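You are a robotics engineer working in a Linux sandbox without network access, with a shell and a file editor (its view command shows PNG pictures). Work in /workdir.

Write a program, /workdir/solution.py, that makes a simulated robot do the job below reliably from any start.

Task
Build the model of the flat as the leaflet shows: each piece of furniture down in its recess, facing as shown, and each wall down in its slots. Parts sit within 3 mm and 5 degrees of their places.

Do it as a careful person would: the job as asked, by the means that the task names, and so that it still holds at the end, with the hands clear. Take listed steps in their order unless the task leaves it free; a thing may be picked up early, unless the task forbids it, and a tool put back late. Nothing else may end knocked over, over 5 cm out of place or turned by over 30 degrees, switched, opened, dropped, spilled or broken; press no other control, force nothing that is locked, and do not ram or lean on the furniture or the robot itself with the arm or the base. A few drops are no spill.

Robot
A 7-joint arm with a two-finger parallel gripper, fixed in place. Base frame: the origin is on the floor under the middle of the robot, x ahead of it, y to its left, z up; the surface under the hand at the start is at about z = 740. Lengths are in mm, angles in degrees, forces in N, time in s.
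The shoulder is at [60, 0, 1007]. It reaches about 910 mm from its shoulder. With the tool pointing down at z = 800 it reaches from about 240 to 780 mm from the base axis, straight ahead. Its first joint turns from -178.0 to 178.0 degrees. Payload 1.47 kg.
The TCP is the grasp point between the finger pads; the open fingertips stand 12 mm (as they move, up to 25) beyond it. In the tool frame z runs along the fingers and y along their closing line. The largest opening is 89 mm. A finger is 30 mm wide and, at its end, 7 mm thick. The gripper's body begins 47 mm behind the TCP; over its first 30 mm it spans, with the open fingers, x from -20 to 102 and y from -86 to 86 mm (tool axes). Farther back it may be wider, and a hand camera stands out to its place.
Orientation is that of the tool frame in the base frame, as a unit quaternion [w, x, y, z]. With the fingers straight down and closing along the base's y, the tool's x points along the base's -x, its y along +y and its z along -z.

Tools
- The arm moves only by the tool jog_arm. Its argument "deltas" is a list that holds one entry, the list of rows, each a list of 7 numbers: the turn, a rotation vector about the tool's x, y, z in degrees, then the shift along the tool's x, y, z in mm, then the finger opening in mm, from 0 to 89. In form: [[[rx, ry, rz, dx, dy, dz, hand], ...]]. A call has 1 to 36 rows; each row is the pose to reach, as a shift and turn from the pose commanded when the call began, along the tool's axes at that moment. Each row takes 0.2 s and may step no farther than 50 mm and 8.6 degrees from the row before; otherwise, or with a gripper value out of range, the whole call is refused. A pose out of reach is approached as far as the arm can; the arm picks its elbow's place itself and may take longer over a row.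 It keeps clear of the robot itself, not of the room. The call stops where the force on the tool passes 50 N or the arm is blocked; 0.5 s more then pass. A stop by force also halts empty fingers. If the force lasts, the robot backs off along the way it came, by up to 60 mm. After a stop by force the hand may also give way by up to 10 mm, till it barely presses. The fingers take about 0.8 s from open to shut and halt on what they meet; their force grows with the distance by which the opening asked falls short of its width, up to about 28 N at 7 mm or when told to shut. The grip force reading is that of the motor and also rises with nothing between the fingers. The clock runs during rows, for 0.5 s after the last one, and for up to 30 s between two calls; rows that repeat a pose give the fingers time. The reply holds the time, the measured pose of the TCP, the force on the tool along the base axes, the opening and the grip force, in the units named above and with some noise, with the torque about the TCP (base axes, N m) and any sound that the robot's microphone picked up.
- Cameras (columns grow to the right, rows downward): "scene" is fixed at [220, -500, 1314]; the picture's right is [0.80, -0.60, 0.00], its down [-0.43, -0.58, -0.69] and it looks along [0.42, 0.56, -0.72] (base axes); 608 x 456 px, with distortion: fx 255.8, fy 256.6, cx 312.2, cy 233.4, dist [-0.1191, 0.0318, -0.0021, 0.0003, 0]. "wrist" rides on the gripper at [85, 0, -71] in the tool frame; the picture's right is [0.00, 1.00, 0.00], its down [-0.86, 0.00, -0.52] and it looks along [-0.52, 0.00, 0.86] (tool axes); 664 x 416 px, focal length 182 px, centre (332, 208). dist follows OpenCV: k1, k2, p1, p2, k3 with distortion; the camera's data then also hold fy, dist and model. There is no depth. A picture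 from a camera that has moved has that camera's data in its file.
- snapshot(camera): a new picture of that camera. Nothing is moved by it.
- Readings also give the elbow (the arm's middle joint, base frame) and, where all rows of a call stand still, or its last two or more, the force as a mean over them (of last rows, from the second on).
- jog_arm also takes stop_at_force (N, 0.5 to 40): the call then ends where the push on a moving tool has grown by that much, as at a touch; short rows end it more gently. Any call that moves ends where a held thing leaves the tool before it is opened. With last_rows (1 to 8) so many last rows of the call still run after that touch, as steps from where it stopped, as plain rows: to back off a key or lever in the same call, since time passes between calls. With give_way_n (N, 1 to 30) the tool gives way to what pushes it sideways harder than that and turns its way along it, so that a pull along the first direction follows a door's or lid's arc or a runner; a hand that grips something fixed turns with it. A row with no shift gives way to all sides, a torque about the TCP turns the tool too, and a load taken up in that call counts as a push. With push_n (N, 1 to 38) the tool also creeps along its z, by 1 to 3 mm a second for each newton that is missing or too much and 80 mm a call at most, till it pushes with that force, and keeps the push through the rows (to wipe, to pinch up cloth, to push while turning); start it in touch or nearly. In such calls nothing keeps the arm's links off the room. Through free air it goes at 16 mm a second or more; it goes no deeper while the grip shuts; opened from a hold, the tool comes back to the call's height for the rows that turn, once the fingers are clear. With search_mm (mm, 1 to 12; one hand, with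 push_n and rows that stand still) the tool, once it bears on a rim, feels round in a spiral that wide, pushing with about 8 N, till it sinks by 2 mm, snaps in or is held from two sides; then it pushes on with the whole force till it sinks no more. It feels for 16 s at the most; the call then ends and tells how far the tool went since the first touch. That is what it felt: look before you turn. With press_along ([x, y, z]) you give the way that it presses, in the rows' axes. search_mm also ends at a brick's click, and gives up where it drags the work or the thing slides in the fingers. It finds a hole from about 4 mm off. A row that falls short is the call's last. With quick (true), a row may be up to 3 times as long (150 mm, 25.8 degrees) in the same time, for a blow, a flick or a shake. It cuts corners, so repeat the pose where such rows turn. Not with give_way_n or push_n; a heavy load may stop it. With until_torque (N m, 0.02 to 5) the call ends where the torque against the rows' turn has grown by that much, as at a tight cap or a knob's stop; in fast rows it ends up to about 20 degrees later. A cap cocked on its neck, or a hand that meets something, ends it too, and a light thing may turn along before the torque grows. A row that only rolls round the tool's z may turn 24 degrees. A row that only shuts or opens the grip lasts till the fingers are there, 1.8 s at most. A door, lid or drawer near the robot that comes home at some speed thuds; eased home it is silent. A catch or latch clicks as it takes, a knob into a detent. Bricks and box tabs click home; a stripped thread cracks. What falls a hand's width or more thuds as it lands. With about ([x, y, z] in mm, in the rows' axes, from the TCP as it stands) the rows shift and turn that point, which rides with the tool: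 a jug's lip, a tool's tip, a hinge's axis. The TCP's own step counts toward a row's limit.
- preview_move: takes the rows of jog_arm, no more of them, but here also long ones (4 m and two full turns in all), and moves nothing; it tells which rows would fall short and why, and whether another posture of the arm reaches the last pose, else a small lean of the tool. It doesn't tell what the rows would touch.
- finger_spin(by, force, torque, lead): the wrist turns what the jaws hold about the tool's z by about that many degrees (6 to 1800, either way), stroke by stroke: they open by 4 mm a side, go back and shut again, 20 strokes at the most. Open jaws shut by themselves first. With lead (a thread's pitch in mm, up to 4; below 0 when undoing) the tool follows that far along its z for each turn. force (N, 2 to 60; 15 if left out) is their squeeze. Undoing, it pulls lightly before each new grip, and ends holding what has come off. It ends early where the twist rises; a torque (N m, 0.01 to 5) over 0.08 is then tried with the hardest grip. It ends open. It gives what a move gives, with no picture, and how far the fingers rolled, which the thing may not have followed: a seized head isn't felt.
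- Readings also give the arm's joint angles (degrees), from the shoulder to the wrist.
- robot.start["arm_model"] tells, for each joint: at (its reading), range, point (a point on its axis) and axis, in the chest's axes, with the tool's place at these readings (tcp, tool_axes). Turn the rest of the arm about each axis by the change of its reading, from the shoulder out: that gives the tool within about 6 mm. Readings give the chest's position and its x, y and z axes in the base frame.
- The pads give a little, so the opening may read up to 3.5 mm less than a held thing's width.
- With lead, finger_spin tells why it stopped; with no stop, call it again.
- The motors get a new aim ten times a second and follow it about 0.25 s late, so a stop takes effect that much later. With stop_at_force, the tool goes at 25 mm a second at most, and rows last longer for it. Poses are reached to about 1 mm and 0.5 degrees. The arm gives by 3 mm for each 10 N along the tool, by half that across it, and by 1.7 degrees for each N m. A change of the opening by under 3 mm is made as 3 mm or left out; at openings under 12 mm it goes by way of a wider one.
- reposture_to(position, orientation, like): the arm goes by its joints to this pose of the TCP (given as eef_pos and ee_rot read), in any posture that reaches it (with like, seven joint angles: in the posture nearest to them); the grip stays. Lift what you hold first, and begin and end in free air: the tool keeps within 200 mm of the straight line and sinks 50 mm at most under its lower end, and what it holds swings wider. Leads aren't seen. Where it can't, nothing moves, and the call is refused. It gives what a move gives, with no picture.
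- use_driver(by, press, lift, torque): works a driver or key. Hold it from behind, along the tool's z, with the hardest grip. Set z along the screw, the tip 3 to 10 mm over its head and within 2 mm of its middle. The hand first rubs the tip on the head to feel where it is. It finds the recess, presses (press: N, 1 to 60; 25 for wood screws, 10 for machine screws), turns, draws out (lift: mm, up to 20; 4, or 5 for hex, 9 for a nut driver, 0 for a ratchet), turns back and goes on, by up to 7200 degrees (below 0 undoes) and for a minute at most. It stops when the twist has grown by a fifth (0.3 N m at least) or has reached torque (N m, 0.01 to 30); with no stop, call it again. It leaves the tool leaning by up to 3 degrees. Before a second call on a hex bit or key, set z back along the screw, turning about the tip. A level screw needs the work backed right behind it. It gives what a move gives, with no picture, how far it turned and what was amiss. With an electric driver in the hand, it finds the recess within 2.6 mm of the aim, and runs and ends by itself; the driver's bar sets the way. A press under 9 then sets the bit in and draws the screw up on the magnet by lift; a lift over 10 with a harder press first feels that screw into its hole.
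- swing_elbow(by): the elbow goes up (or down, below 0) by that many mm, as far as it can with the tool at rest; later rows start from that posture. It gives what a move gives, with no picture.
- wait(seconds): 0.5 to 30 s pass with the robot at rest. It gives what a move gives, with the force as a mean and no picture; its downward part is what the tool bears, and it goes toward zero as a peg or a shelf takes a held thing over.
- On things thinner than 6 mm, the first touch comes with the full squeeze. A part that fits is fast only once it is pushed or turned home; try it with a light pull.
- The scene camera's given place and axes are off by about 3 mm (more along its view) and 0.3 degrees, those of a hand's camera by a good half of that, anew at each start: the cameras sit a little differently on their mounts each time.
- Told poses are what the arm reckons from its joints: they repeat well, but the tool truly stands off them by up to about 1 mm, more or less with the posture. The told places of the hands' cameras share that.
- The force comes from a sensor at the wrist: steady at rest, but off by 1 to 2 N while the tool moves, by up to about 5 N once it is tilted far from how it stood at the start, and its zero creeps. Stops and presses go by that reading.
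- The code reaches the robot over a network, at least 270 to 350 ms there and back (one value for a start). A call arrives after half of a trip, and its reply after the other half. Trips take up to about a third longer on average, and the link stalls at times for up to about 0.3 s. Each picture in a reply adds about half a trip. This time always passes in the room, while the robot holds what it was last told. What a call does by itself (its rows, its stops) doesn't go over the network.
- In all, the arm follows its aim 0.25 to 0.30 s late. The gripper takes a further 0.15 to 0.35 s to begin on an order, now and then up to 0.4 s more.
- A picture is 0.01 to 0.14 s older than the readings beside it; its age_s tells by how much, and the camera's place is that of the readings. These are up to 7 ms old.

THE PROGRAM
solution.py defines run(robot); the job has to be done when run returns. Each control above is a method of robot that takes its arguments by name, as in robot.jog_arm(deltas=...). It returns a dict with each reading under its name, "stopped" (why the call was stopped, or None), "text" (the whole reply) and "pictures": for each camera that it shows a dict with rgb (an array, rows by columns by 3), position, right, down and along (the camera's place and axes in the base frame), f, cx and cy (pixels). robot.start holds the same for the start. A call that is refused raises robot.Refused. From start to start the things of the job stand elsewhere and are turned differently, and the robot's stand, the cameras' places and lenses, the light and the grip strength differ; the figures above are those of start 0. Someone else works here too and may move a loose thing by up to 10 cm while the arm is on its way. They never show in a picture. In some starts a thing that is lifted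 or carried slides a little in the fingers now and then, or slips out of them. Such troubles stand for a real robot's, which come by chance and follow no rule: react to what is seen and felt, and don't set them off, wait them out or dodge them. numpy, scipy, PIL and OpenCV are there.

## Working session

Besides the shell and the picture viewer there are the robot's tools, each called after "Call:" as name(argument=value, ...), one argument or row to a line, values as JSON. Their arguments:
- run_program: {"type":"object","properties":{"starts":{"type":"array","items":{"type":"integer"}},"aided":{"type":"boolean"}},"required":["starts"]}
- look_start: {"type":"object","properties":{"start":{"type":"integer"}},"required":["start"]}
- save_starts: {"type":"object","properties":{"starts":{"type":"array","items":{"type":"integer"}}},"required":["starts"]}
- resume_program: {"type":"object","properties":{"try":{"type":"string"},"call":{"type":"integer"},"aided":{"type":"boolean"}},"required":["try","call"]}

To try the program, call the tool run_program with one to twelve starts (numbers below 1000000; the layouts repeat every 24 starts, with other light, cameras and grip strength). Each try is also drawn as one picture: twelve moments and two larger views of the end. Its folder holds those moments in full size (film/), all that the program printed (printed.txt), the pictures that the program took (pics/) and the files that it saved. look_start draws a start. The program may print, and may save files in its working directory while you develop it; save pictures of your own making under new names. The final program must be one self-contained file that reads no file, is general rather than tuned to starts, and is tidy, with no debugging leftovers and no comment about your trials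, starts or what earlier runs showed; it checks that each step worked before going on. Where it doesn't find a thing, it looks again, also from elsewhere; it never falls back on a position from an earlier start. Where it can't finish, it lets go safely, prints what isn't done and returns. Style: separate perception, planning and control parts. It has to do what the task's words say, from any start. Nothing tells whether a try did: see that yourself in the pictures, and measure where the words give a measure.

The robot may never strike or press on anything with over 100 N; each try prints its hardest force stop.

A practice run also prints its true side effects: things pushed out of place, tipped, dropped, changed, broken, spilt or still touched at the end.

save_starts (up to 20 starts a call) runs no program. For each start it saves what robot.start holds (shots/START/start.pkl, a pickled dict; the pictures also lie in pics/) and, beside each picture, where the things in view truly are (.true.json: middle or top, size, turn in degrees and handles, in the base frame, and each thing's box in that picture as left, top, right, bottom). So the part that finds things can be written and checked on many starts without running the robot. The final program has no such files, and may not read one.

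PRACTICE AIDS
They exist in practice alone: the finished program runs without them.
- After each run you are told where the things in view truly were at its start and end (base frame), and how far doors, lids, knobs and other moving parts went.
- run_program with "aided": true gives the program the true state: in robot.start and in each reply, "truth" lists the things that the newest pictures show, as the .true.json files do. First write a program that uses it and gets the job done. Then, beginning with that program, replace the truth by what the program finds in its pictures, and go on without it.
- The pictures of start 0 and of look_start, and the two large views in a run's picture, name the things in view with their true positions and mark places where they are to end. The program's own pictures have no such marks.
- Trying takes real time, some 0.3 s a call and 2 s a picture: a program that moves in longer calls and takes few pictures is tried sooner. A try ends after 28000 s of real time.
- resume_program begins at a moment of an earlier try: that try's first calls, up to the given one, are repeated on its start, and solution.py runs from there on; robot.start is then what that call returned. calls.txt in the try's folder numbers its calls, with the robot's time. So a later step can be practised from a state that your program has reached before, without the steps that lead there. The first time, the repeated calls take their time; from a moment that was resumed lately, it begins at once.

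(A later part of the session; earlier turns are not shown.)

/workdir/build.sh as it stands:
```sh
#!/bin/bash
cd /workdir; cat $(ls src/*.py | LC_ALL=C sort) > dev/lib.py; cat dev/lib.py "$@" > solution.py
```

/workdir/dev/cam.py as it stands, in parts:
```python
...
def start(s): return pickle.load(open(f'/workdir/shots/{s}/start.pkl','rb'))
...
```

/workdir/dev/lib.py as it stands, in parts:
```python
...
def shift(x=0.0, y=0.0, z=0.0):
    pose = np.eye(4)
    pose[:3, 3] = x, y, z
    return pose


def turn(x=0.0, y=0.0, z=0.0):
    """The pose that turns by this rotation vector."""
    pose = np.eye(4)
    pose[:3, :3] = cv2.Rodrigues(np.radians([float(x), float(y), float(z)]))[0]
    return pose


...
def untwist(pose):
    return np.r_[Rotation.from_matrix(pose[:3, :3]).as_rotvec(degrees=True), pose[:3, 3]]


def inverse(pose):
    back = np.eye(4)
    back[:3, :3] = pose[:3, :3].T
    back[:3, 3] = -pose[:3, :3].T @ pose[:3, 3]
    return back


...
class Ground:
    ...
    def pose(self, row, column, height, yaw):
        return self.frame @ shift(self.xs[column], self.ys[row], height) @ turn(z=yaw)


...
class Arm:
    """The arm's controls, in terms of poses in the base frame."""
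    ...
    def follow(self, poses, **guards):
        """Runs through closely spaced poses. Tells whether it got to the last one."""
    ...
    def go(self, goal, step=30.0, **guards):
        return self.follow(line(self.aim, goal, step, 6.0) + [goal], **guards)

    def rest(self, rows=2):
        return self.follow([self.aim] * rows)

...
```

```bash
cd /workdir; cat src/f_control.py src/g_job.py; cat dev/util.py dev/x_rec.py dev/sub.py dev/p.sh
```

```text
# ======================================================================================
# Control
# ======================================================================================

class Arm:
    """The arm's controls, in terms of poses in the base frame."""

    def __init__(self, robot):
        self.robot = robot
        self.mount, self.offsets = np.eye(4), []
        self._note(robot.start)
        self.aim, self.ask = self.pose, self.opening

    def _note(self, reply):
        w, x, y, z = reply["ee_rot"]
        self.pose = shift(*reply["eef_pos"])
        self.pose[:3, :3] = Rotation.from_quat([x, y, z, w]).as_matrix()
        self.opening, self.force = reply["opening"], np.array(reply["force"], float)
        self.torque = np.array(reply["torque"], float)
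        self.joints = np.array(reply["joint angles"], float)
        self.stopped, self.text = reply["stopped"], reply["text"]

    def _aim_after_stop(self, path):
        """A touch leaves the aim on the path, as far along as the tool got."""
        if "row's line" not in self.text:
            return self.pose
        fine = [pose for a, b in zip(path, path[1:]) for pose in [a] + line(a, b, 0.1, 0.1)]
        return min(fine, key=lambda pose: np.linalg.norm((pose - self.pose)[:3, 3]))

    def follow(self, poses, **guards):
        """Runs through closely spaced poses. Tells whether it got to the last one."""
        for first in range(0, len(poses), 18):
            path = poses[first:first + 18]
            rows = [[*map(float, untwist(inverse(self.aim) @ pose)), float(self.ask)] for pose in path]
            self._note(self.robot.jog_arm(deltas=[rows], **guards))
            if self.stopped:
                self.aim = self._aim_after_stop([self.aim] + path)
                return False
            self.aim = path[-1]
        return True

    def go(self, goal, step=30.0, **guards):
        return self.follow(line(self.aim, goal, step, 6.0) + [goal], **guards)

    def rest(self, rows=2):
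        return self.follow([self.aim] * rows)

    def set_opening(self, opening):
        self.ask = float(np.clip(opening, 0, WIDEST))
        return self.rest(3)

    def reposture(self, goal):
        """Goes to the pose by the joints, elbow up."""
        x, y, z, w = map(float, Rotation.from_matrix(goal[:3, :3]).as_quat())
        try:
            self._note(self.robot.reposture_to(
                position=[float(v) for v in goal[:3, 3]], orientation=[w, x, y, z],
                like=[float(angle) for angle in posture(goal, -50)]))
        except self.robot.Refused as refusal:
            self.stopped = str(refusal)
            return False
        self.aim = self.pose if self.stopped else goal
        return not self.stopped and self.rest(1)

    def look(self, camera="wrist"):
        picture = self.robot.snapshot(camera=camera)["pictures"][camera]
        if camera == "scene":
            return View(picture)
        return self._wrist_view(picture)

    def _wrist_view(self, picture):
        """The camera's told place is tied to the hand's, so that both tell of the same room."""
        self.offsets.append(np.array(picture["position"]) - carry(self.pose, CAMERA[:3, 3]))
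        view = View(dict(picture, position=picture["position"] - np.median(self.offsets, axis=0)))
        view.put_on_hand(self.opening, self.mount)
        return view


# ======================================================================================
# The job: getting about and looking
# ======================================================================================

SURFACE_HEIGHT = 740.0
SURVEY_SPOTS = [(-330, 0), (90, 200), (290, 130), (480, 130), (480, -100), (290, -100), (100, -150)]
FURTHER_SPOTS = [(400, 330), (-500, -100), (-500, 150), (-330, 300), (-100, -170), (-80, 190), (560, 20), (380, 20)]


def log(*words):
    print(*[np.round(w, 2) if isinstance(w, (float, np.ndarray)) else w for w in words])


class Trouble(Exception):
    """A step didn't work."""


class Scout:
    """Moves the hand about the table and keeps the scene up to date."""

    def __init__(self, arm):
        self.arm, self.scene, self.tone = arm, None, None
        self.held, self.in_hand = None, None

    def body(self):
        hand = hand_boxes(self.arm.opening)
        return hand if self.held is None else hand + self.held.shape.blocks.at(self.in_hand)

    def travel(self, goal, more=Boxes()):
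        """Tells whether there was a way to the goal."""
        arm = self.arm
        legs = route(arm.aim, arm.joints, goal, self.body(), self.scene.obstacles() + more)
        for straight, pose in legs or []:
            if not (arm.go(pose) if straight else arm.reposture(pose)):
                raise Trouble(f"the arm stopped on its way: {arm.stopped}")
        return legs is not None

    def look(self):
        view = self.arm.look()
        self.tone = balance(view, self.tone)
        return view

    def look_at(self, point, distance, wish, *without):
        """A view of the point, or None where there is no place to look from."""
        unsure = self.scene.unsure()
        for tool in itertools.islice(lookouts(point, distance, self.scene, wish, self.arm.joints, *without), 8):
            if self.travel(tool, unsure):
                return self.look()
        return None

    def look_down_on(self, spots, distance=290):
        views = [self.look_at(carry(self.scene.plate, [x, y, 0]), distance, from_above) for x, y in spots]
        return [view for view in views if view is not None]

    def find_the_plate(self):
        height = SURFACE_HEIGHT - TABLE_TOP
        for camera, swing in [("scene", 0), ("wrist", 0), ("scene", 50), ("wrist", -50), ("wrist", -50)]:
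            if swing:
                self.arm.reposture(turn(z=swing) @ self.arm.aim)
            view = self.arm.look(camera)
            match, plate = find_plate(view, height)
            if match > 0.65:
                self.tone = table_tone(view, plate)
                balance(view, self.tone)
                self.scene = Scene(plate, find_leaflet([view], plate))
                return
        raise Trouble("the plate isn't to be seen")

    def feel_the_plate(self):
        """The height of the plate's top, from a touch with the shut fingers."""
        spot = carry(self.scene.plate, [-30, 0, tip_reach(0)])
        tool = tool_pose(spot, np.degrees(np.arctan2(spot[1], spot[0])))
        self.arm.set_opening(0)
        if not self.travel(raised(tool, 70)):
            return None
        touched = not self.arm.go(raised(tool, -10), stop_at_force=3)
        height = self.arm.pose[2, 3] - tip_reach(0)
        self.arm.go(raised(tool, 70))
        self.arm.set_opening(WIDEST)
        return height if touched else None

    def calibrate(self):
        """Looks at the plate from all round, for its pose and for the camera's on the hand."""
        scene, views = self.scene, []
        for yaw, slant, distance in [(180, 25, 270), (250, 30, 230), (290, 10, 280), (0, 25, 260), (90, 10, 230)]:
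            wish = from_side((scene.plate @ turn(z=yaw))[:3, 0], slant)
            views.append(self.look_at(scene.plate[:3, 3], distance, wish))
        views = [view for view in views if view is not None]
        self.tone = np.median([table_tone(view, scene.plate) for view in views], axis=0)
        for view in views:
            self.tone = balance(view, self.tone)
        scene.plate = fit_pose(PLATE, scene.plate, views, [0.01, 0.01, 3, 8, 8, 0.01], windows=(8, 6, 4, 2)).pose
        scene.leaflet = find_leaflet(views, scene.plate)
        fits = [(view, fit_pose(PLATE, scene.plate, [view], [1, 1, 1, 5, 5, 5])) for view in views]
        fits = [(view, fit) for view, fit in fits if fit.count > 200 and fit.share > 0.7]
        if len(fits) < 2:
            raise Trouble("the plate doesn't look as the leaflet shows")
        height = self.feel_the_plate()
        self.arm.mount, scene.plate = calibrate_mount(
            [view for view, _ in fits], [inverse(view.pose) @ fit.pose for view, fit in fits], height)
        log("mount", untwist(self.arm.mount), len(fits), "felt", height, "plate", untwist(scene.plate)[2:],
            "leaflet", untwist(inverse(scene.plate) @ scene.leaflet)[2:5])
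        for view in views:
            view.pose = view.told @ self.arm.mount
        return views

    def survey(self):
        self.find_the_plate()
        scene, views = self.scene, self.calibrate()
        for spots in (SURVEY_SPOTS, FURTHER_SPOTS):
            if len(scene.loose) < len(PARTS):
                views += self.look_down_on(spots)
                if scene.rack is None:
                    self.note_the_rack(views, WHOLE_TABLE)
                spot(FURNITURE, views, scene, WHOLE_TABLE)
        scene.surveyed = True
        log("missing", [p.name for p in PARTS if p not in scene.loose])

    def note_the_rack(self, views, area):
        scene = self.scene
        sighting = find_rack(views, scene, area, RACK_ROWS)
        if sighting is not None and sighting.score > 0.55:
            rack = sighting.pose
            scene.rack = rack @ shift(z=-RACK_LIFT) @ turn(z=90)
            sides = [self.look_at(carry(rack, [0, 30 * side, 100]), 220, from_side(side * rack[:3, 1], 25))
                     for side in (1, -1)]
            scene.loose.update(sort_walls(WALLS, rack, RACK_ROWS, views + [view for view in sides if view]))
            log("walls", [(p.name[:5], *np.round(untwist(inverse(rack) @ scene.loose[p])[[2, 4]]).tolist()) for p in WALLS])

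    def seek(self, part, near):
        """Looks for a part that isn't where it was."""
        scene, views = self.scene, []
        if part in scene.loose:
            scene.lost[part] = scene.loose.pop(part)
        x, y, _ = carry(inverse(scene.plate), near)
        for spots, area in [([(x, y), (x + 60, y - 60)], (x - 190, x + 190, y - 190, y + 190)),
                            (SURVEY_SPOTS, WHOLE_TABLE), (FURTHER_SPOTS, WHOLE_TABLE)]:
            views += self.look_down_on(spots, 250)
            spot([part], views, scene, area)
            if part in scene.loose:
                scene.lost.pop(part, None)
                log("  found again", part.name, untwist(scene.loose[part]))
                return
        raise Trouble(f"the {part.name} isn't to be found")

    def check_facing(self, part):
        """Tells the front of a plain cabinet by its handles."""
        pose, shows = self.scene.loose[part], {}
        for side in (-1, 1):
            view = self.look_at(carry(pose, [0, side * part.shape.high[1], part.handles[0][1]]), 170,
                                from_side(side * pose[:3, 1], 50), part)
            if view is None:
                continue
            sighting = examine(part.shape, pose, [view], self.scene.screens(part))
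            if sighting.score < 0.55:
                raise Trouble(f"the {part.name} isn't where it was")
            shown = handles_show(part, sighting.pose, view)
            if shown is not None:
                shows[np.sign(carry(inverse(pose), view.eye)[1])] = shown
        log("  handles", {int(k): round(float(v), 2) for k, v in shows.items()})
        if shows.get(1, HANDLE_CONTRAST) > shows.get(-1, HANDLE_CONTRAST):
            self.scene.loose[part] = spun(part.shape, pose, 180)


HANDLE_CONTRAST = 0.1


# ======================================================================================
# The job: handling the parts
# ======================================================================================

class Builder(Scout):
    """Takes the parts one by one and seats them."""

    def sight(self, part, views):
        """Fits a loose part to fresh views."""
        scene = self.scene
        pose = scene.loose[part]
        if part.is_wall:
            pose = slide_to_ends([(part.shape.size[0], 0)], pose, views, scene.screens(part))
        sighting = examine(part.shape, pose, views, scene.screens(part))
        log("  sight", untwist(inverse(scene.loose[part]) @ sighting.pose)[2:], sighting.edges, sighting.colours)
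        if sighting.score < 0.55:
            self.seek(part, scene.loose[part][:3, 3])
            raise Trouble(f"the {part.name} wasn't where it had been")
        scene.loose[part] = sighting.pose

    def pick(self, move):
        arm, scene, part = self.arm, self.scene, move.part
        rise = hover_height(part, scene.loose[part], scene.loose[part] @ move.grip, move.opening)
        low = raised(scene.loose[part] @ move.grip, rise)
        arm.set_opening(WIDEST)
        high = perch(low, scene.plate[2, 3] + 125)
        if high is None or not self.travel(high, scene.unsure()):
            raise Trouble(f"there is no way to the {part.name}")
        views = [self.look()]
        self.sight(part, views)
        arm.set_opening(move.opening)
        if not arm.go(raised(scene.loose[part] @ move.grip, rise), stop_at_force=4):
            raise Trouble(f"the hand met something over the {part.name}")
        views.append(self.look())
        self.sight(part, views[1:])
        if not arm.go(scene.loose[part] @ move.grip, stop_at_force=4):
            raise Trouble(f"the hand met something at the {part.name}")
        arm.set_opening(move.width - 9)
        log("  grip", arm.opening, "of", move.width, arm.force)
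        if not -4 < arm.opening - move.width < 2:
            raise Trouble(f"the fingers missed the {part.name}")
        view = self.look()
        fit = fit_pose(part.shape, scene.loose[part], [view], [0.01, 0.01, 2, 2, 2, 0.01], scene.screens(part), (3, 2, 1.5))
        log("  gripped", untwist(inverse(scene.loose[part]) @ fit.pose)[2:5], fit.count, fit.share)
        del scene.loose[part]
        self.held, self.in_hand = part, squared(inverse(view.tool) @ fit.pose, part)
        self.check_hold(view, "ref")
        if not arm.go(raised(arm.aim, 45), step=12):
            raise Trouble(f"lifting the {part.name} failed: {arm.stopped}")

    def check_hold(self, view, word):
        closing = np.abs(self.in_hand[1, :3])
        pose = view.tool @ self.in_hand
        fit = fit_pose(self.held.shape, pose, [view], np.r_[0.05 + 5 * closing, 5 - 4.9 * closing],
                       self.scene.screens(), (4, 3, 2, 1.5))
        log("  hold", word, untwist(inverse(pose) @ fit.pose), fit.count, fit.share, self.arm.opening, self.arm.force)

    def local_plate(self, view):
        scene = self.scene
        screens = scene.stands() + self.held.shape.blocks.at(view.tool @ self.in_hand)
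        fit = fit_pose(Assembly(scene.seated), scene.plate, [view], [0.02, 0.02, 1, 2, 2, 1], screens, (4, 3, 2, 1.5))
        log("  plate", untwist(inverse(scene.plate) @ fit.pose), fit.count, fit.share)
        return fit.pose

    def let_go(self, move):
        self.arm.set_opening(move.width + 7)
        self.held = None
        self.arm.go(raised(self.arm.aim, 50), step=12)

    def seat(self, move):
        arm, scene, part = self.arm, self.scene, move.part
        seat = inverse(scene.plate) @ move.goal
        side, height = way_in(part, seat, scene)

        def tool(plate, up, aside=(0, 0)):
            return plate @ shift(*aside, part.depth + up) @ seat @ inverse(self.in_hand)

        if not self.travel(tool(scene.plate, height, side)):
            raise Trouble(f"there is no way to the {part.name}'s place")
        view = self.look()
        self.check_hold(view, "high")
        plate = self.local_plate(view)
        if not (arm.go(tool(plate, height, side)) and arm.go(tool(plate, 5, side), stop_at_force=5)):
            log("  met something", arm.force, untwist(inverse(tool(plate, 0)) @ arm.pose))
        for attempt in range(2):
            view = self.look()
            self.check_hold(view, "low")
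            plate = self.local_plate(view)
            arm.go(tool(plate, 3), step=3)
            before = untwist(inverse(plate @ seat) @ arm.pose @ self.in_hand)
            arm.go(tool(plate, -part.depth - 4), step=1.2, stop_at_force=5)
            off = untwist(inverse(plate @ seat) @ arm.pose @ self.in_hand)
            log("  insert", before, "->", off, arm.force, arm.torque)
            if off[5] > 1.5:
                arm.follow([arm.aim] * 3, push_n=12, search_mm=3, press_along=(-arm.aim[2, :3]).tolist())
                off = untwist(inverse(plate @ seat) @ arm.pose @ self.in_hand)
                log("  search", off, arm.force, arm.torque, arm.text.split("\n")[-1][:0], str(arm.stopped)[:50])
                arm.aim = arm.pose
            if off[5] < 1.5:
                break
            arm.go(tool(plate, 5), step=4)
        self.let_go(move)
        scene.seated[part] = seat
        view = self.look()
        fit = fit_pose(part.shape, plate @ seat, [view], [1, 1, 1, 2, 2, 3], scene.screens(part), (4, 3, 2, 1.5))
        log("  seated", untwist(inverse(plate @ seat) @ fit.pose), fit.count, fit.share)

    def put_down(self, move):
        arm, part = self.arm, move.part
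        tool = move.goal @ inverse(self.in_hand)
        if not self.travel(raised(tool, 45)):
            raise Trouble(f"there is no way to put the {part.name} down")
        arm.go(raised(tool, -6), stop_at_force=4)
        self.scene.loose[part] = level(arm.pose @ self.in_hand, move.goal[2, 3])
        self.let_go(move)

    def install(self, part):
        scene = self.scene
        if part not in scene.loose:
            self.seek(part, scene.plate[:3, 3])
        if part.handles:
            self.check_facing(part)
        move = plan_install(part, scene)
        if move is None:
            move = plan_set_aside(part, scene)
            if move is None:
                raise Trouble(f"the {part.name} can't be reached")
            self.pick(move)
            self.put_down(move)
            return
        self.pick(move)
        self.seat(move)

    def back_off(self):
        if self.held is not None:
            raise SystemError("holding")
        self.arm.set_opening(self.arm.opening + 8)
        self.arm.go(raised(self.arm.aim, max(0, self.scene.plate[2, 3] + 110 - self.arm.aim[2, 3])), step=15)

    def build(self):
        self.survey()
        for part in PARTS:
            for _ in range(4):
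                if part in self.scene.seated:
                    break
                log(part.name)
                try:
                    self.install(part)
                except Trouble as trouble:
                    print("TROUBLE", trouble)
                    self.back_off()


def run(robot):
    np.set_printoptions(precision=2, suppress=True, linewidth=200)
    Builder(Arm(robot)).build()
import sys; sys.path.insert(0,'/workdir/dev')
from lib import *
import cam, json, glob, pickle, time
from mont import mont
np.set_printoptions(precision=2,suppress=True,linewidth=220)
def wview(p,opening=89,off=0,mount=np.eye(4)):
    v=View(dict(p,position=p['position']-off)); v.put_on_hand(opening,mount); return v
def draw(view,items,screens=Boxes(),scale=2):
    im=cv2.resize(view.rgb[:,:,::-1].copy(),None,fx=scale,fy=scale,interpolation=cv2.INTER_CUBIC)
    for sh,po in items:
        P=carry(po,sh.edge_points); P=P[view.sees(P,screens+sh.blocks.grown(-.05).at(po))]
        for u in (view.project(P)+.5)*scale-.5: cv2.circle(im,(int(round(u[0]*16)),int(round(u[1]*16))),12,(0,0,255),-1,cv2.LINE_AA,4)
    return im
def face(view,pose,o,ex,ey,xr,yr,res,grid=True):
    xs=np.arange(xr[0],xr[1],res); ys=np.arange(yr[1],yr[0],-res)
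    X=carry(pose,np.array(o)+xs[None,:,None]*np.array(ex)+ys[:,None,None]*np.array(ey))
    uv=view.project(X).astype('f4'); im=cv2.remap(view.rgb[:,:,::-1].copy(),uv[...,0],uv[...,1],cv2.INTER_CUBIC)
    if grid:
        for x in range(int(np.ceil(xr[0]/10))*10,int(xr[1])+1,10):
            for y in range(int(np.ceil(yr[0]/10))*10,int(yr[1])+1,10):
                cv2.drawMarker(im,(int(round((x-xr[0])/res)),int(round((yr[1]-y)/res))),(0,0,255) if x or y else (255,0,255),0,5)
    return im
def truth0(s):
    T={}
    for c in ['scene','wrist']:
        for t in json.load(open(f'/workdir/shots/{s%24}/pics/000_{c}.true.json'))['things']: T[t['name'][6:]]=shift(*t['centre'][:2],t['foot_top_z'][0])@turn(z=t['yaw'])
    return T
import re,os
def load_survey(run):
    f=f'/workdir/runs/{run}/survey.pkl'
    if os.path.exists(f): return pickle.load(open(f,'rb'))
    txt=open(f'/workdir/runs/{run}/printed.txt').read().strip().split('\n')
    off=np.array(json.loads(txt[-1]))
    V=[wview(p,89,off) for p in cam.wrists(run)]
    sc=View(cam.load(f'/workdir/runs/{run}/pics/000_scene.png'))
    _,P0=find_plate(sc,766)
    P0=fit_pose(PLATE,P0,V[3:6],[.01,.01,3,8,8,.01],windows=(8,6,4,2)).pose
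    vs=[];ss=[]
    for v in V:
        ft=fit_pose(PLATE,P0,[v],[1,1,1,5,5,5],windows=(5,3,2,1.5))
        if ft.count>300 and ft.share>.8: vs.append(v);ss.append(inverse(v.pose)@ft.pose)
    M,P=calibrate_mount(vs,ss,766)
    res=np.array([untwist(inverse(P)@v.told@M@s) for v,s in zip(vs,ss)])
    M2,P2=calibrate_mount(vs,ss,None)
    print(run,len(vs),untwist(M),untwist(P)[2:5],'rms',res.std(0),'free z',round(P2[2,3],2))
    for v in V: v.pose=v.told@M
    pickle.dump((V,sc,P),open(f,'wb')); return V,sc,P
RUNS=sorted(os.path.basename(d) for d in glob.glob('/workdir/runs/013_*'))
def layout(run): return int(run.split('start')[1])%24
class Rec:
    def __init__(self,run):
        self.run=run; d=pickle.load(open(f'/workdir/runs/{run}/rec.pkl','rb')); self.v=d['views']; self.fits=d['fits']; self.d=d
        self.files=sorted(glob.glob(f'/workdir/runs/{run}/pics/*wrist.png'),key=lambda f:int(os.path.basename(f).split('_')[0]))
        self.map={}
        pos=np.array([json.load(open(f[:-4]+'.json'))['position'] for f in self.files])
        j=0
        for i,v in enumerate(self.v):
            dist=np.linalg.norm(pos[j:]-v['told'][:3,3],axis=1); ok=np.nonzero(dist<1.6)[0]
            k=j+ok[0]
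            while k+1<len(pos) and np.linalg.norm(pos[k+1]-pos[k])<0.3 and False: k+=1
            self.map[i]=k; j=k+1
    def view(self,i):
        r=self.v[i]; p=cam.load(self.files[self.map[i]]); p['position']=r['told'][:3,3]
        v=View(p); v.told=r['told']; v.put_on_hand(r['opening'],r['mount']); return v
BY={p.name:p for p in PARTS}
def crop(view,items,centre,half=60,scale=4,screens=Boxes(),dots=True):
    u=view.project(np.array([centre]))[0]; x0,y0=(u-half).astype(int)
    M=np.float32([[scale,0,(-x0+.5)*scale-.5],[0,scale,(-y0+.5)*scale-.5]])
    im=cv2.warpAffine(view.rgb[:,:,::-1].copy(),M,(2*half*scale,)*2,flags=cv2.INTER_CUBIC)
    for (sh,po),col in zip(items,[(0,0,255),(0,255,0),(255,0,255)]):
        P=carry(po,sh.edge_points); P=P[view.sees(P,screens+sum((s.blocks.grown(-.05).at(p) for s,p in items),Boxes()))]
        for q in (view.project(P)-[x0,y0]+.5)*scale-.5: cv2.circle(im,(int(round(q[0]*16)),int(round(q[1]*16))),16,col,-1,cv2.LINE_AA,4)
    return im
def events(R):
    """per part: list of fits in order"""
    E=[];cur=None
    for f in R.fits:
        by=f['by']
        if f['name'] in BY and ('pick' in by or 'seat' in by):
            if cur is None or cur['name']!=f['name'] or ('sight' in by and cur['grip'] is not None): cur=dict(name=f['name'],sight=[],grip=None,hold=[],plate=[],seated=None); E.append(cur)
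            if 'sight' in by: cur['sight'].append(f)
            elif by[-1]=='pick': cur['grip']=f
            elif by[-1]=='check_hold': cur['hold'].append(f)
            elif by[-1]=='seat': cur['seated']=f
        elif f['name']=='Assembly': cur['plate'].append(f)
    return [e for e in E if e['grip'] is not None]


# ---- development recorder
import pickle, sys as _sys, traceback
_REC = dict(views=[], fits=[])
_fit_pose, _look, _run = fit_pose, Arm.look, run
_names = {id(p.shape): p.name for p in PARTS}
def _look2(self, camera="wrist"):
    v = _look(self, camera)
    if camera == "wrist":
        v.index = len(_REC["views"]); _REC["views"].append(dict(told=v.told, opening=self.opening, mount=self.mount, focal=v.focal, centre=v.centre))
    return v
def fit_pose(shape, pose, views, slack, screens=Boxes(), *a, **k):
    f = _fit_pose(shape, pose, views, slack, screens, *a, **k)
    names = [fr.name for fr in traceback.extract_stack()][-5:-1]
    if "spot" not in names and "examine_both_ways" not in names:
        _REC["fits"].append(dict(name=_names.get(id(shape), type(shape).__name__), by=names, views=[getattr(v, "index", None) for v in views], pose=pose, out=f.pose, share=f.share, screens=(screens.axes, screens.centres, screens.halves)))
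    return f
Arm.look = _look2
def run(robot):
    try:
        _run(robot)
    finally:
        pickle.dump(_REC, open("rec.pkl", "wb"))
def sub(f,*pairs):
    s=open(f).read()
    for a,b in zip(pairs[::2],pairs[1::2]):
        assert s.count(a)>=1,(f,a); s=s.replace(a,b)
    open(f,'w').write(s)
#!/bin/bash
sed 's/  */ /g; s/-0\. /0 /g; s/-0\.\]/0]/g; s/\([ []\)0\. /\10 /g; s/\[ /[/g; s/ \]/]/g' /workdir/runs/$1/printed.txt | cut -c1-${2:-170}
```

```bash
cd /workdir; ls runs | tail -12; ls runs/017_start0 | head -20; ls runs/017_start0/film; wc -l runs/017_start0/calls.txt; head -30 runs/017_start0/calls.txt | cut -c1-200; cat dev/cam.py dev/mont.py
```

```text
013_start35
013_start41
013_start44
013_start45
013_start46
014_start0
015_start0
016_start0
017_start0
017_start1
017_start2
017_start3
calls.txt
film
film.png
pics
printed.txt
rec.pkl
solution.py
00_0s.png
01_31s.png
02_72s.png
03_127s.png
04_182s.png
05_259s.png
06_365s.png
07_501s.png
08_689s.png
09_815s.png
10_959s.png
11_1115s.png
559 runs/017_start0/calls.txt
1 0.2 s snapshot
2 4.5 s reposture_to
3 5.5 s jog_arm
4 5.8 s snapshot
5 8.1 s reposture_to
6 9.2 s jog_arm
7 9.5 s snapshot
8 11.6 s jog_arm
9 11.9 s snapshot
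10 13.8 s reposture_to
11 14.8 s jog_arm
12 15.1 s snapshot
13 19.0 s reposture_to
14 20.0 s jog_arm
15 20.4 s snapshot
16 25.3 s jog_arm
17 27.0 s jog_arm
18 31.1 s jog_arm
19 32.8 s jog_arm
20 35.2 s jog_arm
21 37.3 s reposture_to
22 38.3 s jog_arm
23 38.6 s snapshot
24 40.7 s reposture_to
25 41.8 s jog_arm
26 42.1 s snapshot
27 43.8 s reposture_to
28 44.8 s jog_arm
29 45.1 s snapshot
30 46.7 s reposture_to
import numpy as np, cv2, pickle, json
def rays(p,uv):
    uv=np.asarray(uv,float).reshape(-1,2)
    K=np.array([[p['f'],0,p['cx']],[0,p.get('fy',p['f']),p['cy']],[0,0,1]])
    n=cv2.undistortPoints(uv.reshape(-1,1,2),K,np.array(p.get('dist',np.zeros(5)),float)).reshape(-1,2)
    R=np.array([p['right'],p['down'],p['along']])
    return np.c_[n,np.ones(len(n))]@R
def onz(p,uv,z):
    d=rays(p,uv); o=np.array(p['position'])
    return o+d*((z-o[2])/d[:,2:3])
def proj(p,X):
    R=np.array([p['right'],p['down'],p['along']])
    c=(np.asarray(X,float).reshape(-1,3)-np.array(p['position']))@R.T
    x=c[:,0]/c[:,2];y=c[:,1]/c[:,2]
    if 'dist' in p:
        k1,k2,p1,p2,k3=p['dist'];r2=x*x+y*y;g=1+k1*r2+k2*r2*r2+k3*r2**3
        x,y=x*g+2*p1*x*y+p2*(r2+2*x*x),y*g+p1*(r2+2*y*y)+2*p2*x*y
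    return np.c_[p['f']*x+p['cx'],p.get('fy',p['f'])*y+p['cy']]
def tri(ps,uvs):
    A=np.zeros((3,3));b=np.zeros(3)
    for p,uv in zip(ps,uvs):
        d=rays(p,uv)[0];d/=np.linalg.norm(d);M=np.eye(3)-np.outer(d,d);A+=M;b+=M@np.array(p['position'])
    return np.linalg.solve(A,b)
def start(s): return pickle.load(open(f'/workdir/shots/{s}/start.pkl','rb'))
def load(f):
    p=json.load(open(f[:-4]+'.json')); p['rgb']=cv2.imread(f)[:,:,::-1].copy()
    for k in ['position','right','down','along']: p[k]=np.array(p[k])
    return p
def rect(p,o,ex,ey,xr,yr,res):
    xs=np.arange(xr[0],xr[1],res); ys=np.arange(yr[1],yr[0],-res)
    X=np.array(o)+xs[None,:,None]*np.array(ex)+ys[:,None,None]*np.array(ey)
    uv=proj(p,X).reshape(len(ys),len(xs),2).astype(np.float32)
    return cv2.remap(np.ascontiguousarray(p['rgb'][:,:,::-1]),uv[...,0],uv[...,1],cv2.INTER_CUBIC)
def wrists(run):
    import glob
    return [load(f) for f in sorted(glob.glob(f'/workdir/runs/{run}/pics/*_wrist.png'),key=lambda f:(len(f),f))]
import cv2,sys,numpy as np
def mont(files,out,cols=3,scale=1.0):
    ims=[cv2.imread(f) if isinstance(f,str) else f for f in files]
    h=max(i.shape[0] for i in ims); w=max(i.shape[1] for i in ims)
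    rows=(len(ims)+cols-1)//cols
    M=np.zeros((rows*h,cols*w,3),np.uint8)
    for k,i in enumerate(ims):
        M[k//cols*h:k//cols*h+i.shape[0],k%cols*w:k%cols*w+i.shape[1]]=i
    if scale!=1: M=cv2.resize(M,None,fx=scale,fy=scale,interpolation=cv2.INTER_CUBIC if scale>1 else cv2.INTER_AREA)
    cv2.imwrite(out,M)
if __name__=='__main__':
    mont(sys.argv[4:],sys.argv[1],int(sys.argv[2]),float(sys.argv[3]))
```

View /workdir/start0/pics/000_scene.png

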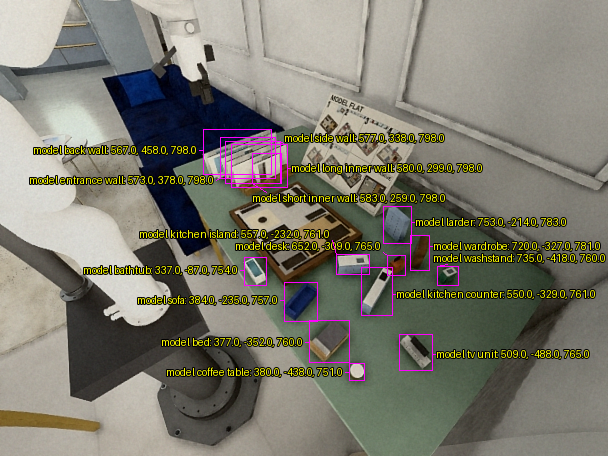

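```bash
cd /workdir; dev/p.sh 017_start0 150 | head -40; sed -n 48,85p runs/017_start0/calls.txt | tr '\n' ';'
```

```text
mount [-0.22 0.08 -0.03 1.12 -1.82 -0.49] 5 felt 766.9 plate [-90.07 517.72 0.47 766.84] leaflet [0 -82.8 238.91]
walls [('long ', 180.0, 60.0), ('short', 180.0, 100.0), ('side ', 180.0, 20.0), ('entra', 180.0, -20.0), ('balco', 180.0, -60.0), ('back ', 180.0, -10
missing ['bathtub']
kitchen counter
 sight [-0.07 -0.21 0.22 -0.01] 0.96 0.97
 sight [0.01 -0.12 0.16 0.1] 0.88 0.96
 grip 24.0 of 24.0 [0.5 -0.3 -0.4]
 gripped [-0.07 0.28 -0.09] 90 0.92
 hold ref [0 0.48 0 -0.23 -0.02 0.55] 88 0.93 24.0 [0.5 -0.3 -0.4]
 hold high [0.01 0.43 -0.01 -0.17 -0.04 0.56] 88 0.98 24.0 [0.3 0.1 -0.8]
 plate [0 0 0.03 0.24 -0.32 0.54] 346 0.98
 hold low [0 0.52 -0.01 -0.31 -0.04 0.5] 88 0.97 24.0 [0.2 -0.3 -1.]
 plate [0 0 -0.01 0.25 -0.23 0.83] 261 0.86
 insert [0.17 0.06 -0.08 0.18 -0.14 9.94] -> [0.17 0.06 -0.08 -0.22 0.36 -0.06] [0.2 -0.3 0] [0.06 0.05 0]
 seated [-0.18 0.53 -0.1 -0.37 0.29 0.97] 151 0.95
kitchen island
 sight [-0.11 0.47 0.27 0.05] 0.97 0.91
 sight [-0.03 0.13 -0.15 -0.02] 0.87 0.86
 grip 32.0 of 32.0 [0 -0.1 -0.2]
 gripped [0.12 0.17 0.55] 97 0.8
 hold ref [-0.01 1.16 0 -0.81 0.04 0.74] 96 0.91 32.0 [0 -0.1 -0.2]
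 hold high [-0.01 0.43 0.01 -0.41 0.04 0.17] 96 0.93 32.0 [0 0.1 -1.]
 plate [0 0 0.01 -0.21 0.16 0.54] 342 0.88
 hold low [-0.01 0.47 0.01 -0.41 0.05 0.22] 96 0.92 32.0 [0.2 -0.2 -1.1]
 plate [0 0 0.05 -0.74 0.16 0.69] 288 0.88
 insert [-0.08 0.24 0.02 0.16 0.42 8.82] -> [0 -0.16 0.02 -0.2 -0.14 -0.08] [0 -0.3 0.1] [0.04 0.03 0.01]
 seated [0.04 0.06 0.02 -0.58 0.21 0.27] 132 0.92
tv unit
 sight [-0.37 0.2 0.71 -0.01] 0.65 0.86
 sight [-0.24 -0.44 0.02 0] 0.75 0.86
 grip 16.0 of 16.0 [0 -0.4 -0.2]
 gripped [-0.69 -0.16 0.37] 101 0.66
 hold ref [-0.01 1.13 0 -0.92 0.04 -1.06] 102 0.57 16.0 [0 -0.4 -0.2]
 hold high [0 0.72 0 -0.15 0.01 -0.33] 102 0.61 16.0 [0.2 -0.4 -0.6]
 plate [0 0 -0.01 -0.09 0.45 0.5] 405 0.91
 hold low [0 0.9 0 -0.48 0.01 -0.64] 102 0.63 16.0 [0.1 -0.3 -0.5]
 plate [0 0 -0.02 -0.12 0.31 0.37] 321 0.9
 insert [0 -0.05 -0.02 -0.11 -0.44 9.46] -> [0 0.06 -0.02 -0.38 -0.24 4.86] [-0.4 -0.2 -0.3] [0 0.03 0]
 search [0.11 0.18 0.09 -1.75 -0.38 -0.64] [0.4 0 0.1] [0.04 0.04 0.02] stopped in row 3: it sank and bears again, or is h
 seated [-0.46 -0.13 -0.54 -0.62 -0.55 0.5] 130 0.76
48 104.7 s jog_arm;49 107.0 s reposture_to;50 108.0 s jog_arm;51 109.5 s jog_arm;52 109.8 s snapshot;53 111.5 s jog_arm;54 114.3 s reposture_to;55 115.4 s jog_arm;56 116.6 s jog_arm;57 116.9 s snapshot;58 118.7 s reposture_to;59 119.8 s jog_arm;60 120.0 s snapshot;61 122.0 s reposture_to;62 123.1 s jog_arm;63 123.4 s snapshot;64 126.5 s reposture_to;65 127.6 s jog_arm;66 127.9 s snapshot;67 130.5 s reposture_to;68 131.5 s jog_arm;69 131.8 s snapshot;70 134.2 s reposture_to;71 135.3 s jog_arm;72 135.6 s snapshot;73 138.1 s reposture_to;74 139.9 s jog_arm;75 140.2 s snapshot;76 144.3 s jog_arm;77 148.0 s reposture_to;78 149.1 s jog_arm;79 149.4 s snapshot;80 152.0 s jog_arm;81 156.1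 s jog_arm;82 156.4 s snapshot;83 159.2 s jog_arm;84 161.3 s jog_arm;85 161.6 s snapshot;
```

```bash
cd /workdir; sed -n 85,125p runs/017_start0/calls.txt | tr '\n' ';'; echo; dev/p.sh 017_start0 150 | grep -n -A14 "^long inner\|^side wall" | head -60; sed -n 400,470p runs/017_start0/calls.txt | tr '\n' ';'
```

```text
85 161.6 s snapshot;86 163.6 s jog_arm;87 165.1 s jog_arm;88 167.0 s reposture_to;89 168.0 s jog_arm;90 169.3 s jog_arm;91 169.6 s snapshot;92 171.0 s jog_arm;93 173.1 s jog_arm;94 173.4 s snapshot;95 174.8 s jog_arm;96 178.2 s jog_arm;97 179.8 s jog_arm;98 181.9 s jog_arm;99 182.2 s snapshot;100 184.7 s jog_arm;101 187.5 s reposture_to;102 188.6 s jog_arm;103 188.9 s snapshot;104 191.1 s jog_arm;105 195.2 s jog_arm;106 195.6 s snapshot;107 198.4 s jog_arm;108 200.4 s jog_arm;109 200.7 s snapshot;110 202.8 s jog_arm;111 204.3 s jog_arm;112 207.0 s reposture_to;113 208.0 s jog_arm;114 209.3 s jog_arm;115 209.6 s snapshot;116 211.0 s jog_arm;117 213.1 s jog_arm;118 213.4 s snapshot;119 214.9 s jog_arm;120 218.1 s jog_arm;121 220.0 s jog_arm;122 222.0 s jog_arm;123 222.3 s snapshot;124 224.6 s jog_arm;125 228.1 s reposture_to;
149:long inner wall
150- sight [-0.34 -0.62 0.61 -0.01] 0.8 0.95
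151- sight [0.46 -0.87 -0.2 -0.05] 0.81 0.99
152- grip 6.1 of 6.01 [0 -0.2 -0.4]
153- gripped [0.29 0.16 -0.46] 119 0.92
154- hold ref [-0.06 0.43 0.06 -0.4 0.13 -2.12] 119 1.0 6.1 [0 -0.2 -0.4]
155- hold high [-0.05 0.39 0.05 -0.41 0.11 -1.52] 119 0.95 6.1 [0.1 -0.2 -1.]
156- plate [0 0 -0.64 0.48 -2.4 1.59] 1268 0.75
157- met something [0.2 -0.4 -1.2] [0.12 0.43 0.1 0.31 -0.53 -56.59]
158- hold low [-0.04 0.33 0.04 0.06 0.08 -1.33] 119 1.0 6.1 [0.2 -0.4 -1.2]
159- plate [0 0 -0.55 0.64 -1.98 1.57] 1234 0.73
160- insert [1.04 -0.88 0.28 6.03 3.09 25.17] -> [1.84 -0.99 0.63 7.41 5.34 18.35] [0.3 2.4 2.4] [0.41 0.08 0.12]
161- search [2.19 -1.79 5.9 12.08 3. 19.73] [2.1 4.5 5.2] [0.66 -0.07 0.11] None
162- hold low [0.03 -2.95 -0.03 3.73 -0.08 2.6] 224 0.2 12.5 [2.7 5. 5.3]
163- plate [0 0 -0.15 0.55 -1.19 1.21] 1073 0.51
--
184:side wall
185- sight [0.25 -1.12 0.52 -0.03] 0.89 0.96
186- sight [0.03 0.06 0.02 -0.03] 0.9 0.95
187- grip 6.1 of 6.01 [0.2 -0.2 0.2]
188- gripped [-0.36 0.04 -0.56] 81 0.9
189- hold ref [0 -1.24 -0.01 1.62 0.01 -2.03] 81 1.0 6.1 [0.2 -0.2 0.2]
190- hold high [-0.01 -1.15 -0.01 1.51 0.01 -1.88] 81 0.98 6.1 [0.3 0 -1.1]
191- plate [0 0. -0.65 0.97 -2.22 1.8] 977 0.76
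192- hold low [0 -1.55 -0.01 1.62 0.01 -1.86] 81 0.99 6.1 [0.3 -0.1 -1.]
193- plate [0 0 0.05 2.12 -0.1 2.14] 702 0.49
194- insert [0.12 -0.02 0.02 0 0.34 14.72] -> [0.12 -0.14 0.02 0.01 0.44 11.06] [0.3 -0.1 -0.6] [0.02 0.01 -0.01]
195- search [1.03 4.1 -0.56 -8.31 -2.57 5.07] [-3.3 -1.6 7.6] [-0.12 -0.33 -0.02] None
196- hold low [0 -1.41 0 1.83 -0.01 -1.89] 81 1.0 6.1 [-0.1 0.1 0.2]
197- plate [0 0 0.02 1.9 -0.17 2.14] 585 0.53
198- insert [-0.34 -0.14 0.05 0.36 -2.07 11.27] -> [-0.23 -0.02 0.17 -0.35 -2.22 11.32] [0 -0.3 1.2] [0.03 -0.19 -0.01]
400 729.1 s snapshot;401 731.6 s jog_arm;402 733.7 s jog_arm;403 734.0 s snapshot;404 736.0 s jog_arm;405 737.7 s jog_arm;406 739.5 s reposture_to;407 740.6 s jog_arm;408 741.9 s jog_arm;409 742.1 s snapshot;410 743.7 s jog_arm;411 746.7 s jog_arm;412 747.1 s snapshot;413 751.8 s jog_arm;414 752.9 s jog_arm;415 755.7 s jog_arm;416 773.0 s jog_arm;417 774.6 s jog_arm;418 775.0 s snapshot;419 776.5 s jog_arm;420 778.2 s jog_arm;421 795.4 s jog_arm;422 796.9 s jog_arm;423 799.2 s jog_arm;424 801.3 s jog_arm;425 801.6 s snapshot;426 804.4 s jog_arm;427 806.0 s reposture_to;428 807.1 s jog_arm;429 807.4 s snapshot;430 810.4 s jog_arm;431 811.8 s jog_arm;432 812.1 s snapshot;433 814.5 s jog_arm;434 816.6 s jog_arm;435 816.9 s snapshot;436 818.9 s jog_arm;437 820.8 s jog_arm;438 823.1 s reposture_to;439 824.1 s jog_arm;440 824.4 s snapshot;441 826.0 s jog_arm;442 831.2 s jog_arm;443 831.5 s snapshot;444 833.2 s jog_arm;445 835.0 s jog_arm;446 852.6 s jog_arm;447 854.0 s jog_arm;448 854.3 s snapshot;449 855.8 s jog_arm;450 857.5 s jog_arm;451 875.8 s jog_arm;452 878.1 s jog_arm;453 880.1 s jog_arm;454 880.4 s snapshot;455 883.0 s jog_arm;456 888.6 s reposture_to;457 889.6 s jog_arm;458 889.9 s snapshot;459 892.5 s jog_arm;460 893.9 s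 jog_arm;461 894.2 s snapshot;462 896.7 s jog_arm;463 898.7 s jog_arm;464 899.0 s snapshot;465 901.1 s jog_arm;466 902.8 s jog_arm;467 906.4 s reposture_to;468 907.5 s jog_arm;469 907.8 s snapshot;470 909.3 s jog_arm;
```

```bash
cd /workdir; cat > dev/x_exp1.py <<'EOF'

def run(robot):
    np.set_printoptions(precision=2, suppress=True, linewidth=200)
    out=open("log.txt","w")
    arm=Arm(robot); arm.ask=15.0
    home=arm.pose.copy()
    print(robot.start["text"],file=out)
    def rd(): return np.r_[arm.force@home[:3,:3], 1000*arm.torque@home[:3,:3]]
    arm.rest(4); print(arm.text,file=out)
    for dx,dy,yaw in [(0,0,0),(0,.5,0),(0,-.5,0),(0,1,0),(0,-1,0),(0,1.6,0),(0,-1.6,0),(0,3,0),(1,0,0),(-1,0,0),(1.6,0,0),(-1.6,0,0),(3,0,0),(0,0,1),(0,0,-1),(0,0,0)]:
        base=home@shift(dx,dy,0)@turn(z=yaw)
        arm.go(base); arm.rest(3); f0=rd()
        print("offset",dx,dy,yaw,"f0",f0,file=out)
        for z in np.arange(2.5,12,1.0):
            arm.follow([base@shift(z=z)]*4)
            f=rd()-f0
            if np.abs(f[:3]).max()>0.5 or z>8: print("   z",z,untwist(inverse(base@shift(z=z))@arm.pose),"F",f[:3],"T",np.round(f[3:]),file=out)
            if f[2]<-7 or (z>8 and np.abs(f[:3]).max()>2.5): break
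        arm.go(base,step=2)
    out.close()
EOF
./build.sh dev/x_exp1.py
```

```text
(no output)
```

Call:
resume_program(
  try="017_start0",
  call=95,
)

```text
start 0: the program ran to its end; ended at 454 s after 170 calls; force stops 0; side effects: model run is still touched; picture: runs/018_start0/film.png
truly, at the start (base frame, mm): model sofa middle [384.0, -235.0, 757.0], turned 16.0 degrees; model coffee table middle [380.0, -438.0, 751.0], turned 80.0 degrees; model tv unit middle [509.0, -488.0, 765.0], turned -95.0 degrees; model bed middle [377.0, -352.0, 760.0], turned 98.0 degrees; model bathtub middle [337.0, -87.0, 754.0], turned -92.0 degrees; model washstand middle [735.0, -418.0, 760.0], turned -16.0 degrees; model desk middle [652.0, -309.0, 765.0], turned -7.0 degrees; model kitchen island middle [557.0, -232.0, 761.0], turned -33.0 degrees; model kitchen counter middle [550.0, -329.0, 761.0], turned -161.0 degrees; model larder middle [753.0, -214.0, 783.0], turned -98.0 degrees; model wardrobe middle [720.0, -327.0, 781.0], turned 29.0 degrees; model long inner wall middle [580.0, 299.0, 798.0], turned 5.0 degrees; model short inner wall middle [583.0, 259.0, 798.0], turned 5.0 degrees; model entrance wall middle [573.0, 378.0, 798.0], turned 5.0 degrees; model side wall middle [577.0, 338.0, 798.0], turned 5.0 degrees; model back wall middle [567.0, 458.0, 798.0], turned 5.0 degrees
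truly, at the end (base frame, mm): model sofa middle [384.0, -235.0, 757.0], turned 16.0 degrees; model coffee table middle [380.0, -438.0, 751.0], turned 80.0 degrees; model tv unit middle [509.0, -488.0, 765.0], turned -95.0 degrees; model bed middle [377.0, -352.0, 760.0], turned 98.0 degrees; model bathtub middle [337.0, -87.0, 754.0], turned -92.0 degrees; model washstand middle [735.0, -418.0, 760.0], turned -16.0 degrees; model desk middle [652.0, -309.0, 765.0], turned -7.0 degrees; model kitchen island middle [557.0, -232.0, 761.0], turned -33.0 degrees; model kitchen counter middle [621.0, 85.0, 792.0], turned -90.0 degrees; model larder middle [753.0, -214.0, 783.0], turned -98.0 degrees; model wardrobe middle [720.0, -327.0, 781.0], turned 29.0 degrees; model long inner wall middle [580.0, 299.0, 798.0], turned 5.0 degrees; model short inner wall middle [583.0, 259.0, 798.0], turned 5.0 degrees; model entrance wall middle [573.0, 378.0, 798.0], turned 5.0 degrees; model side wall middle [577.0, 338.0, 798.0], turned 5.0 degrees; model back wall middle [567.0, 458.0, 798.0], turned 5.0 degrees
```

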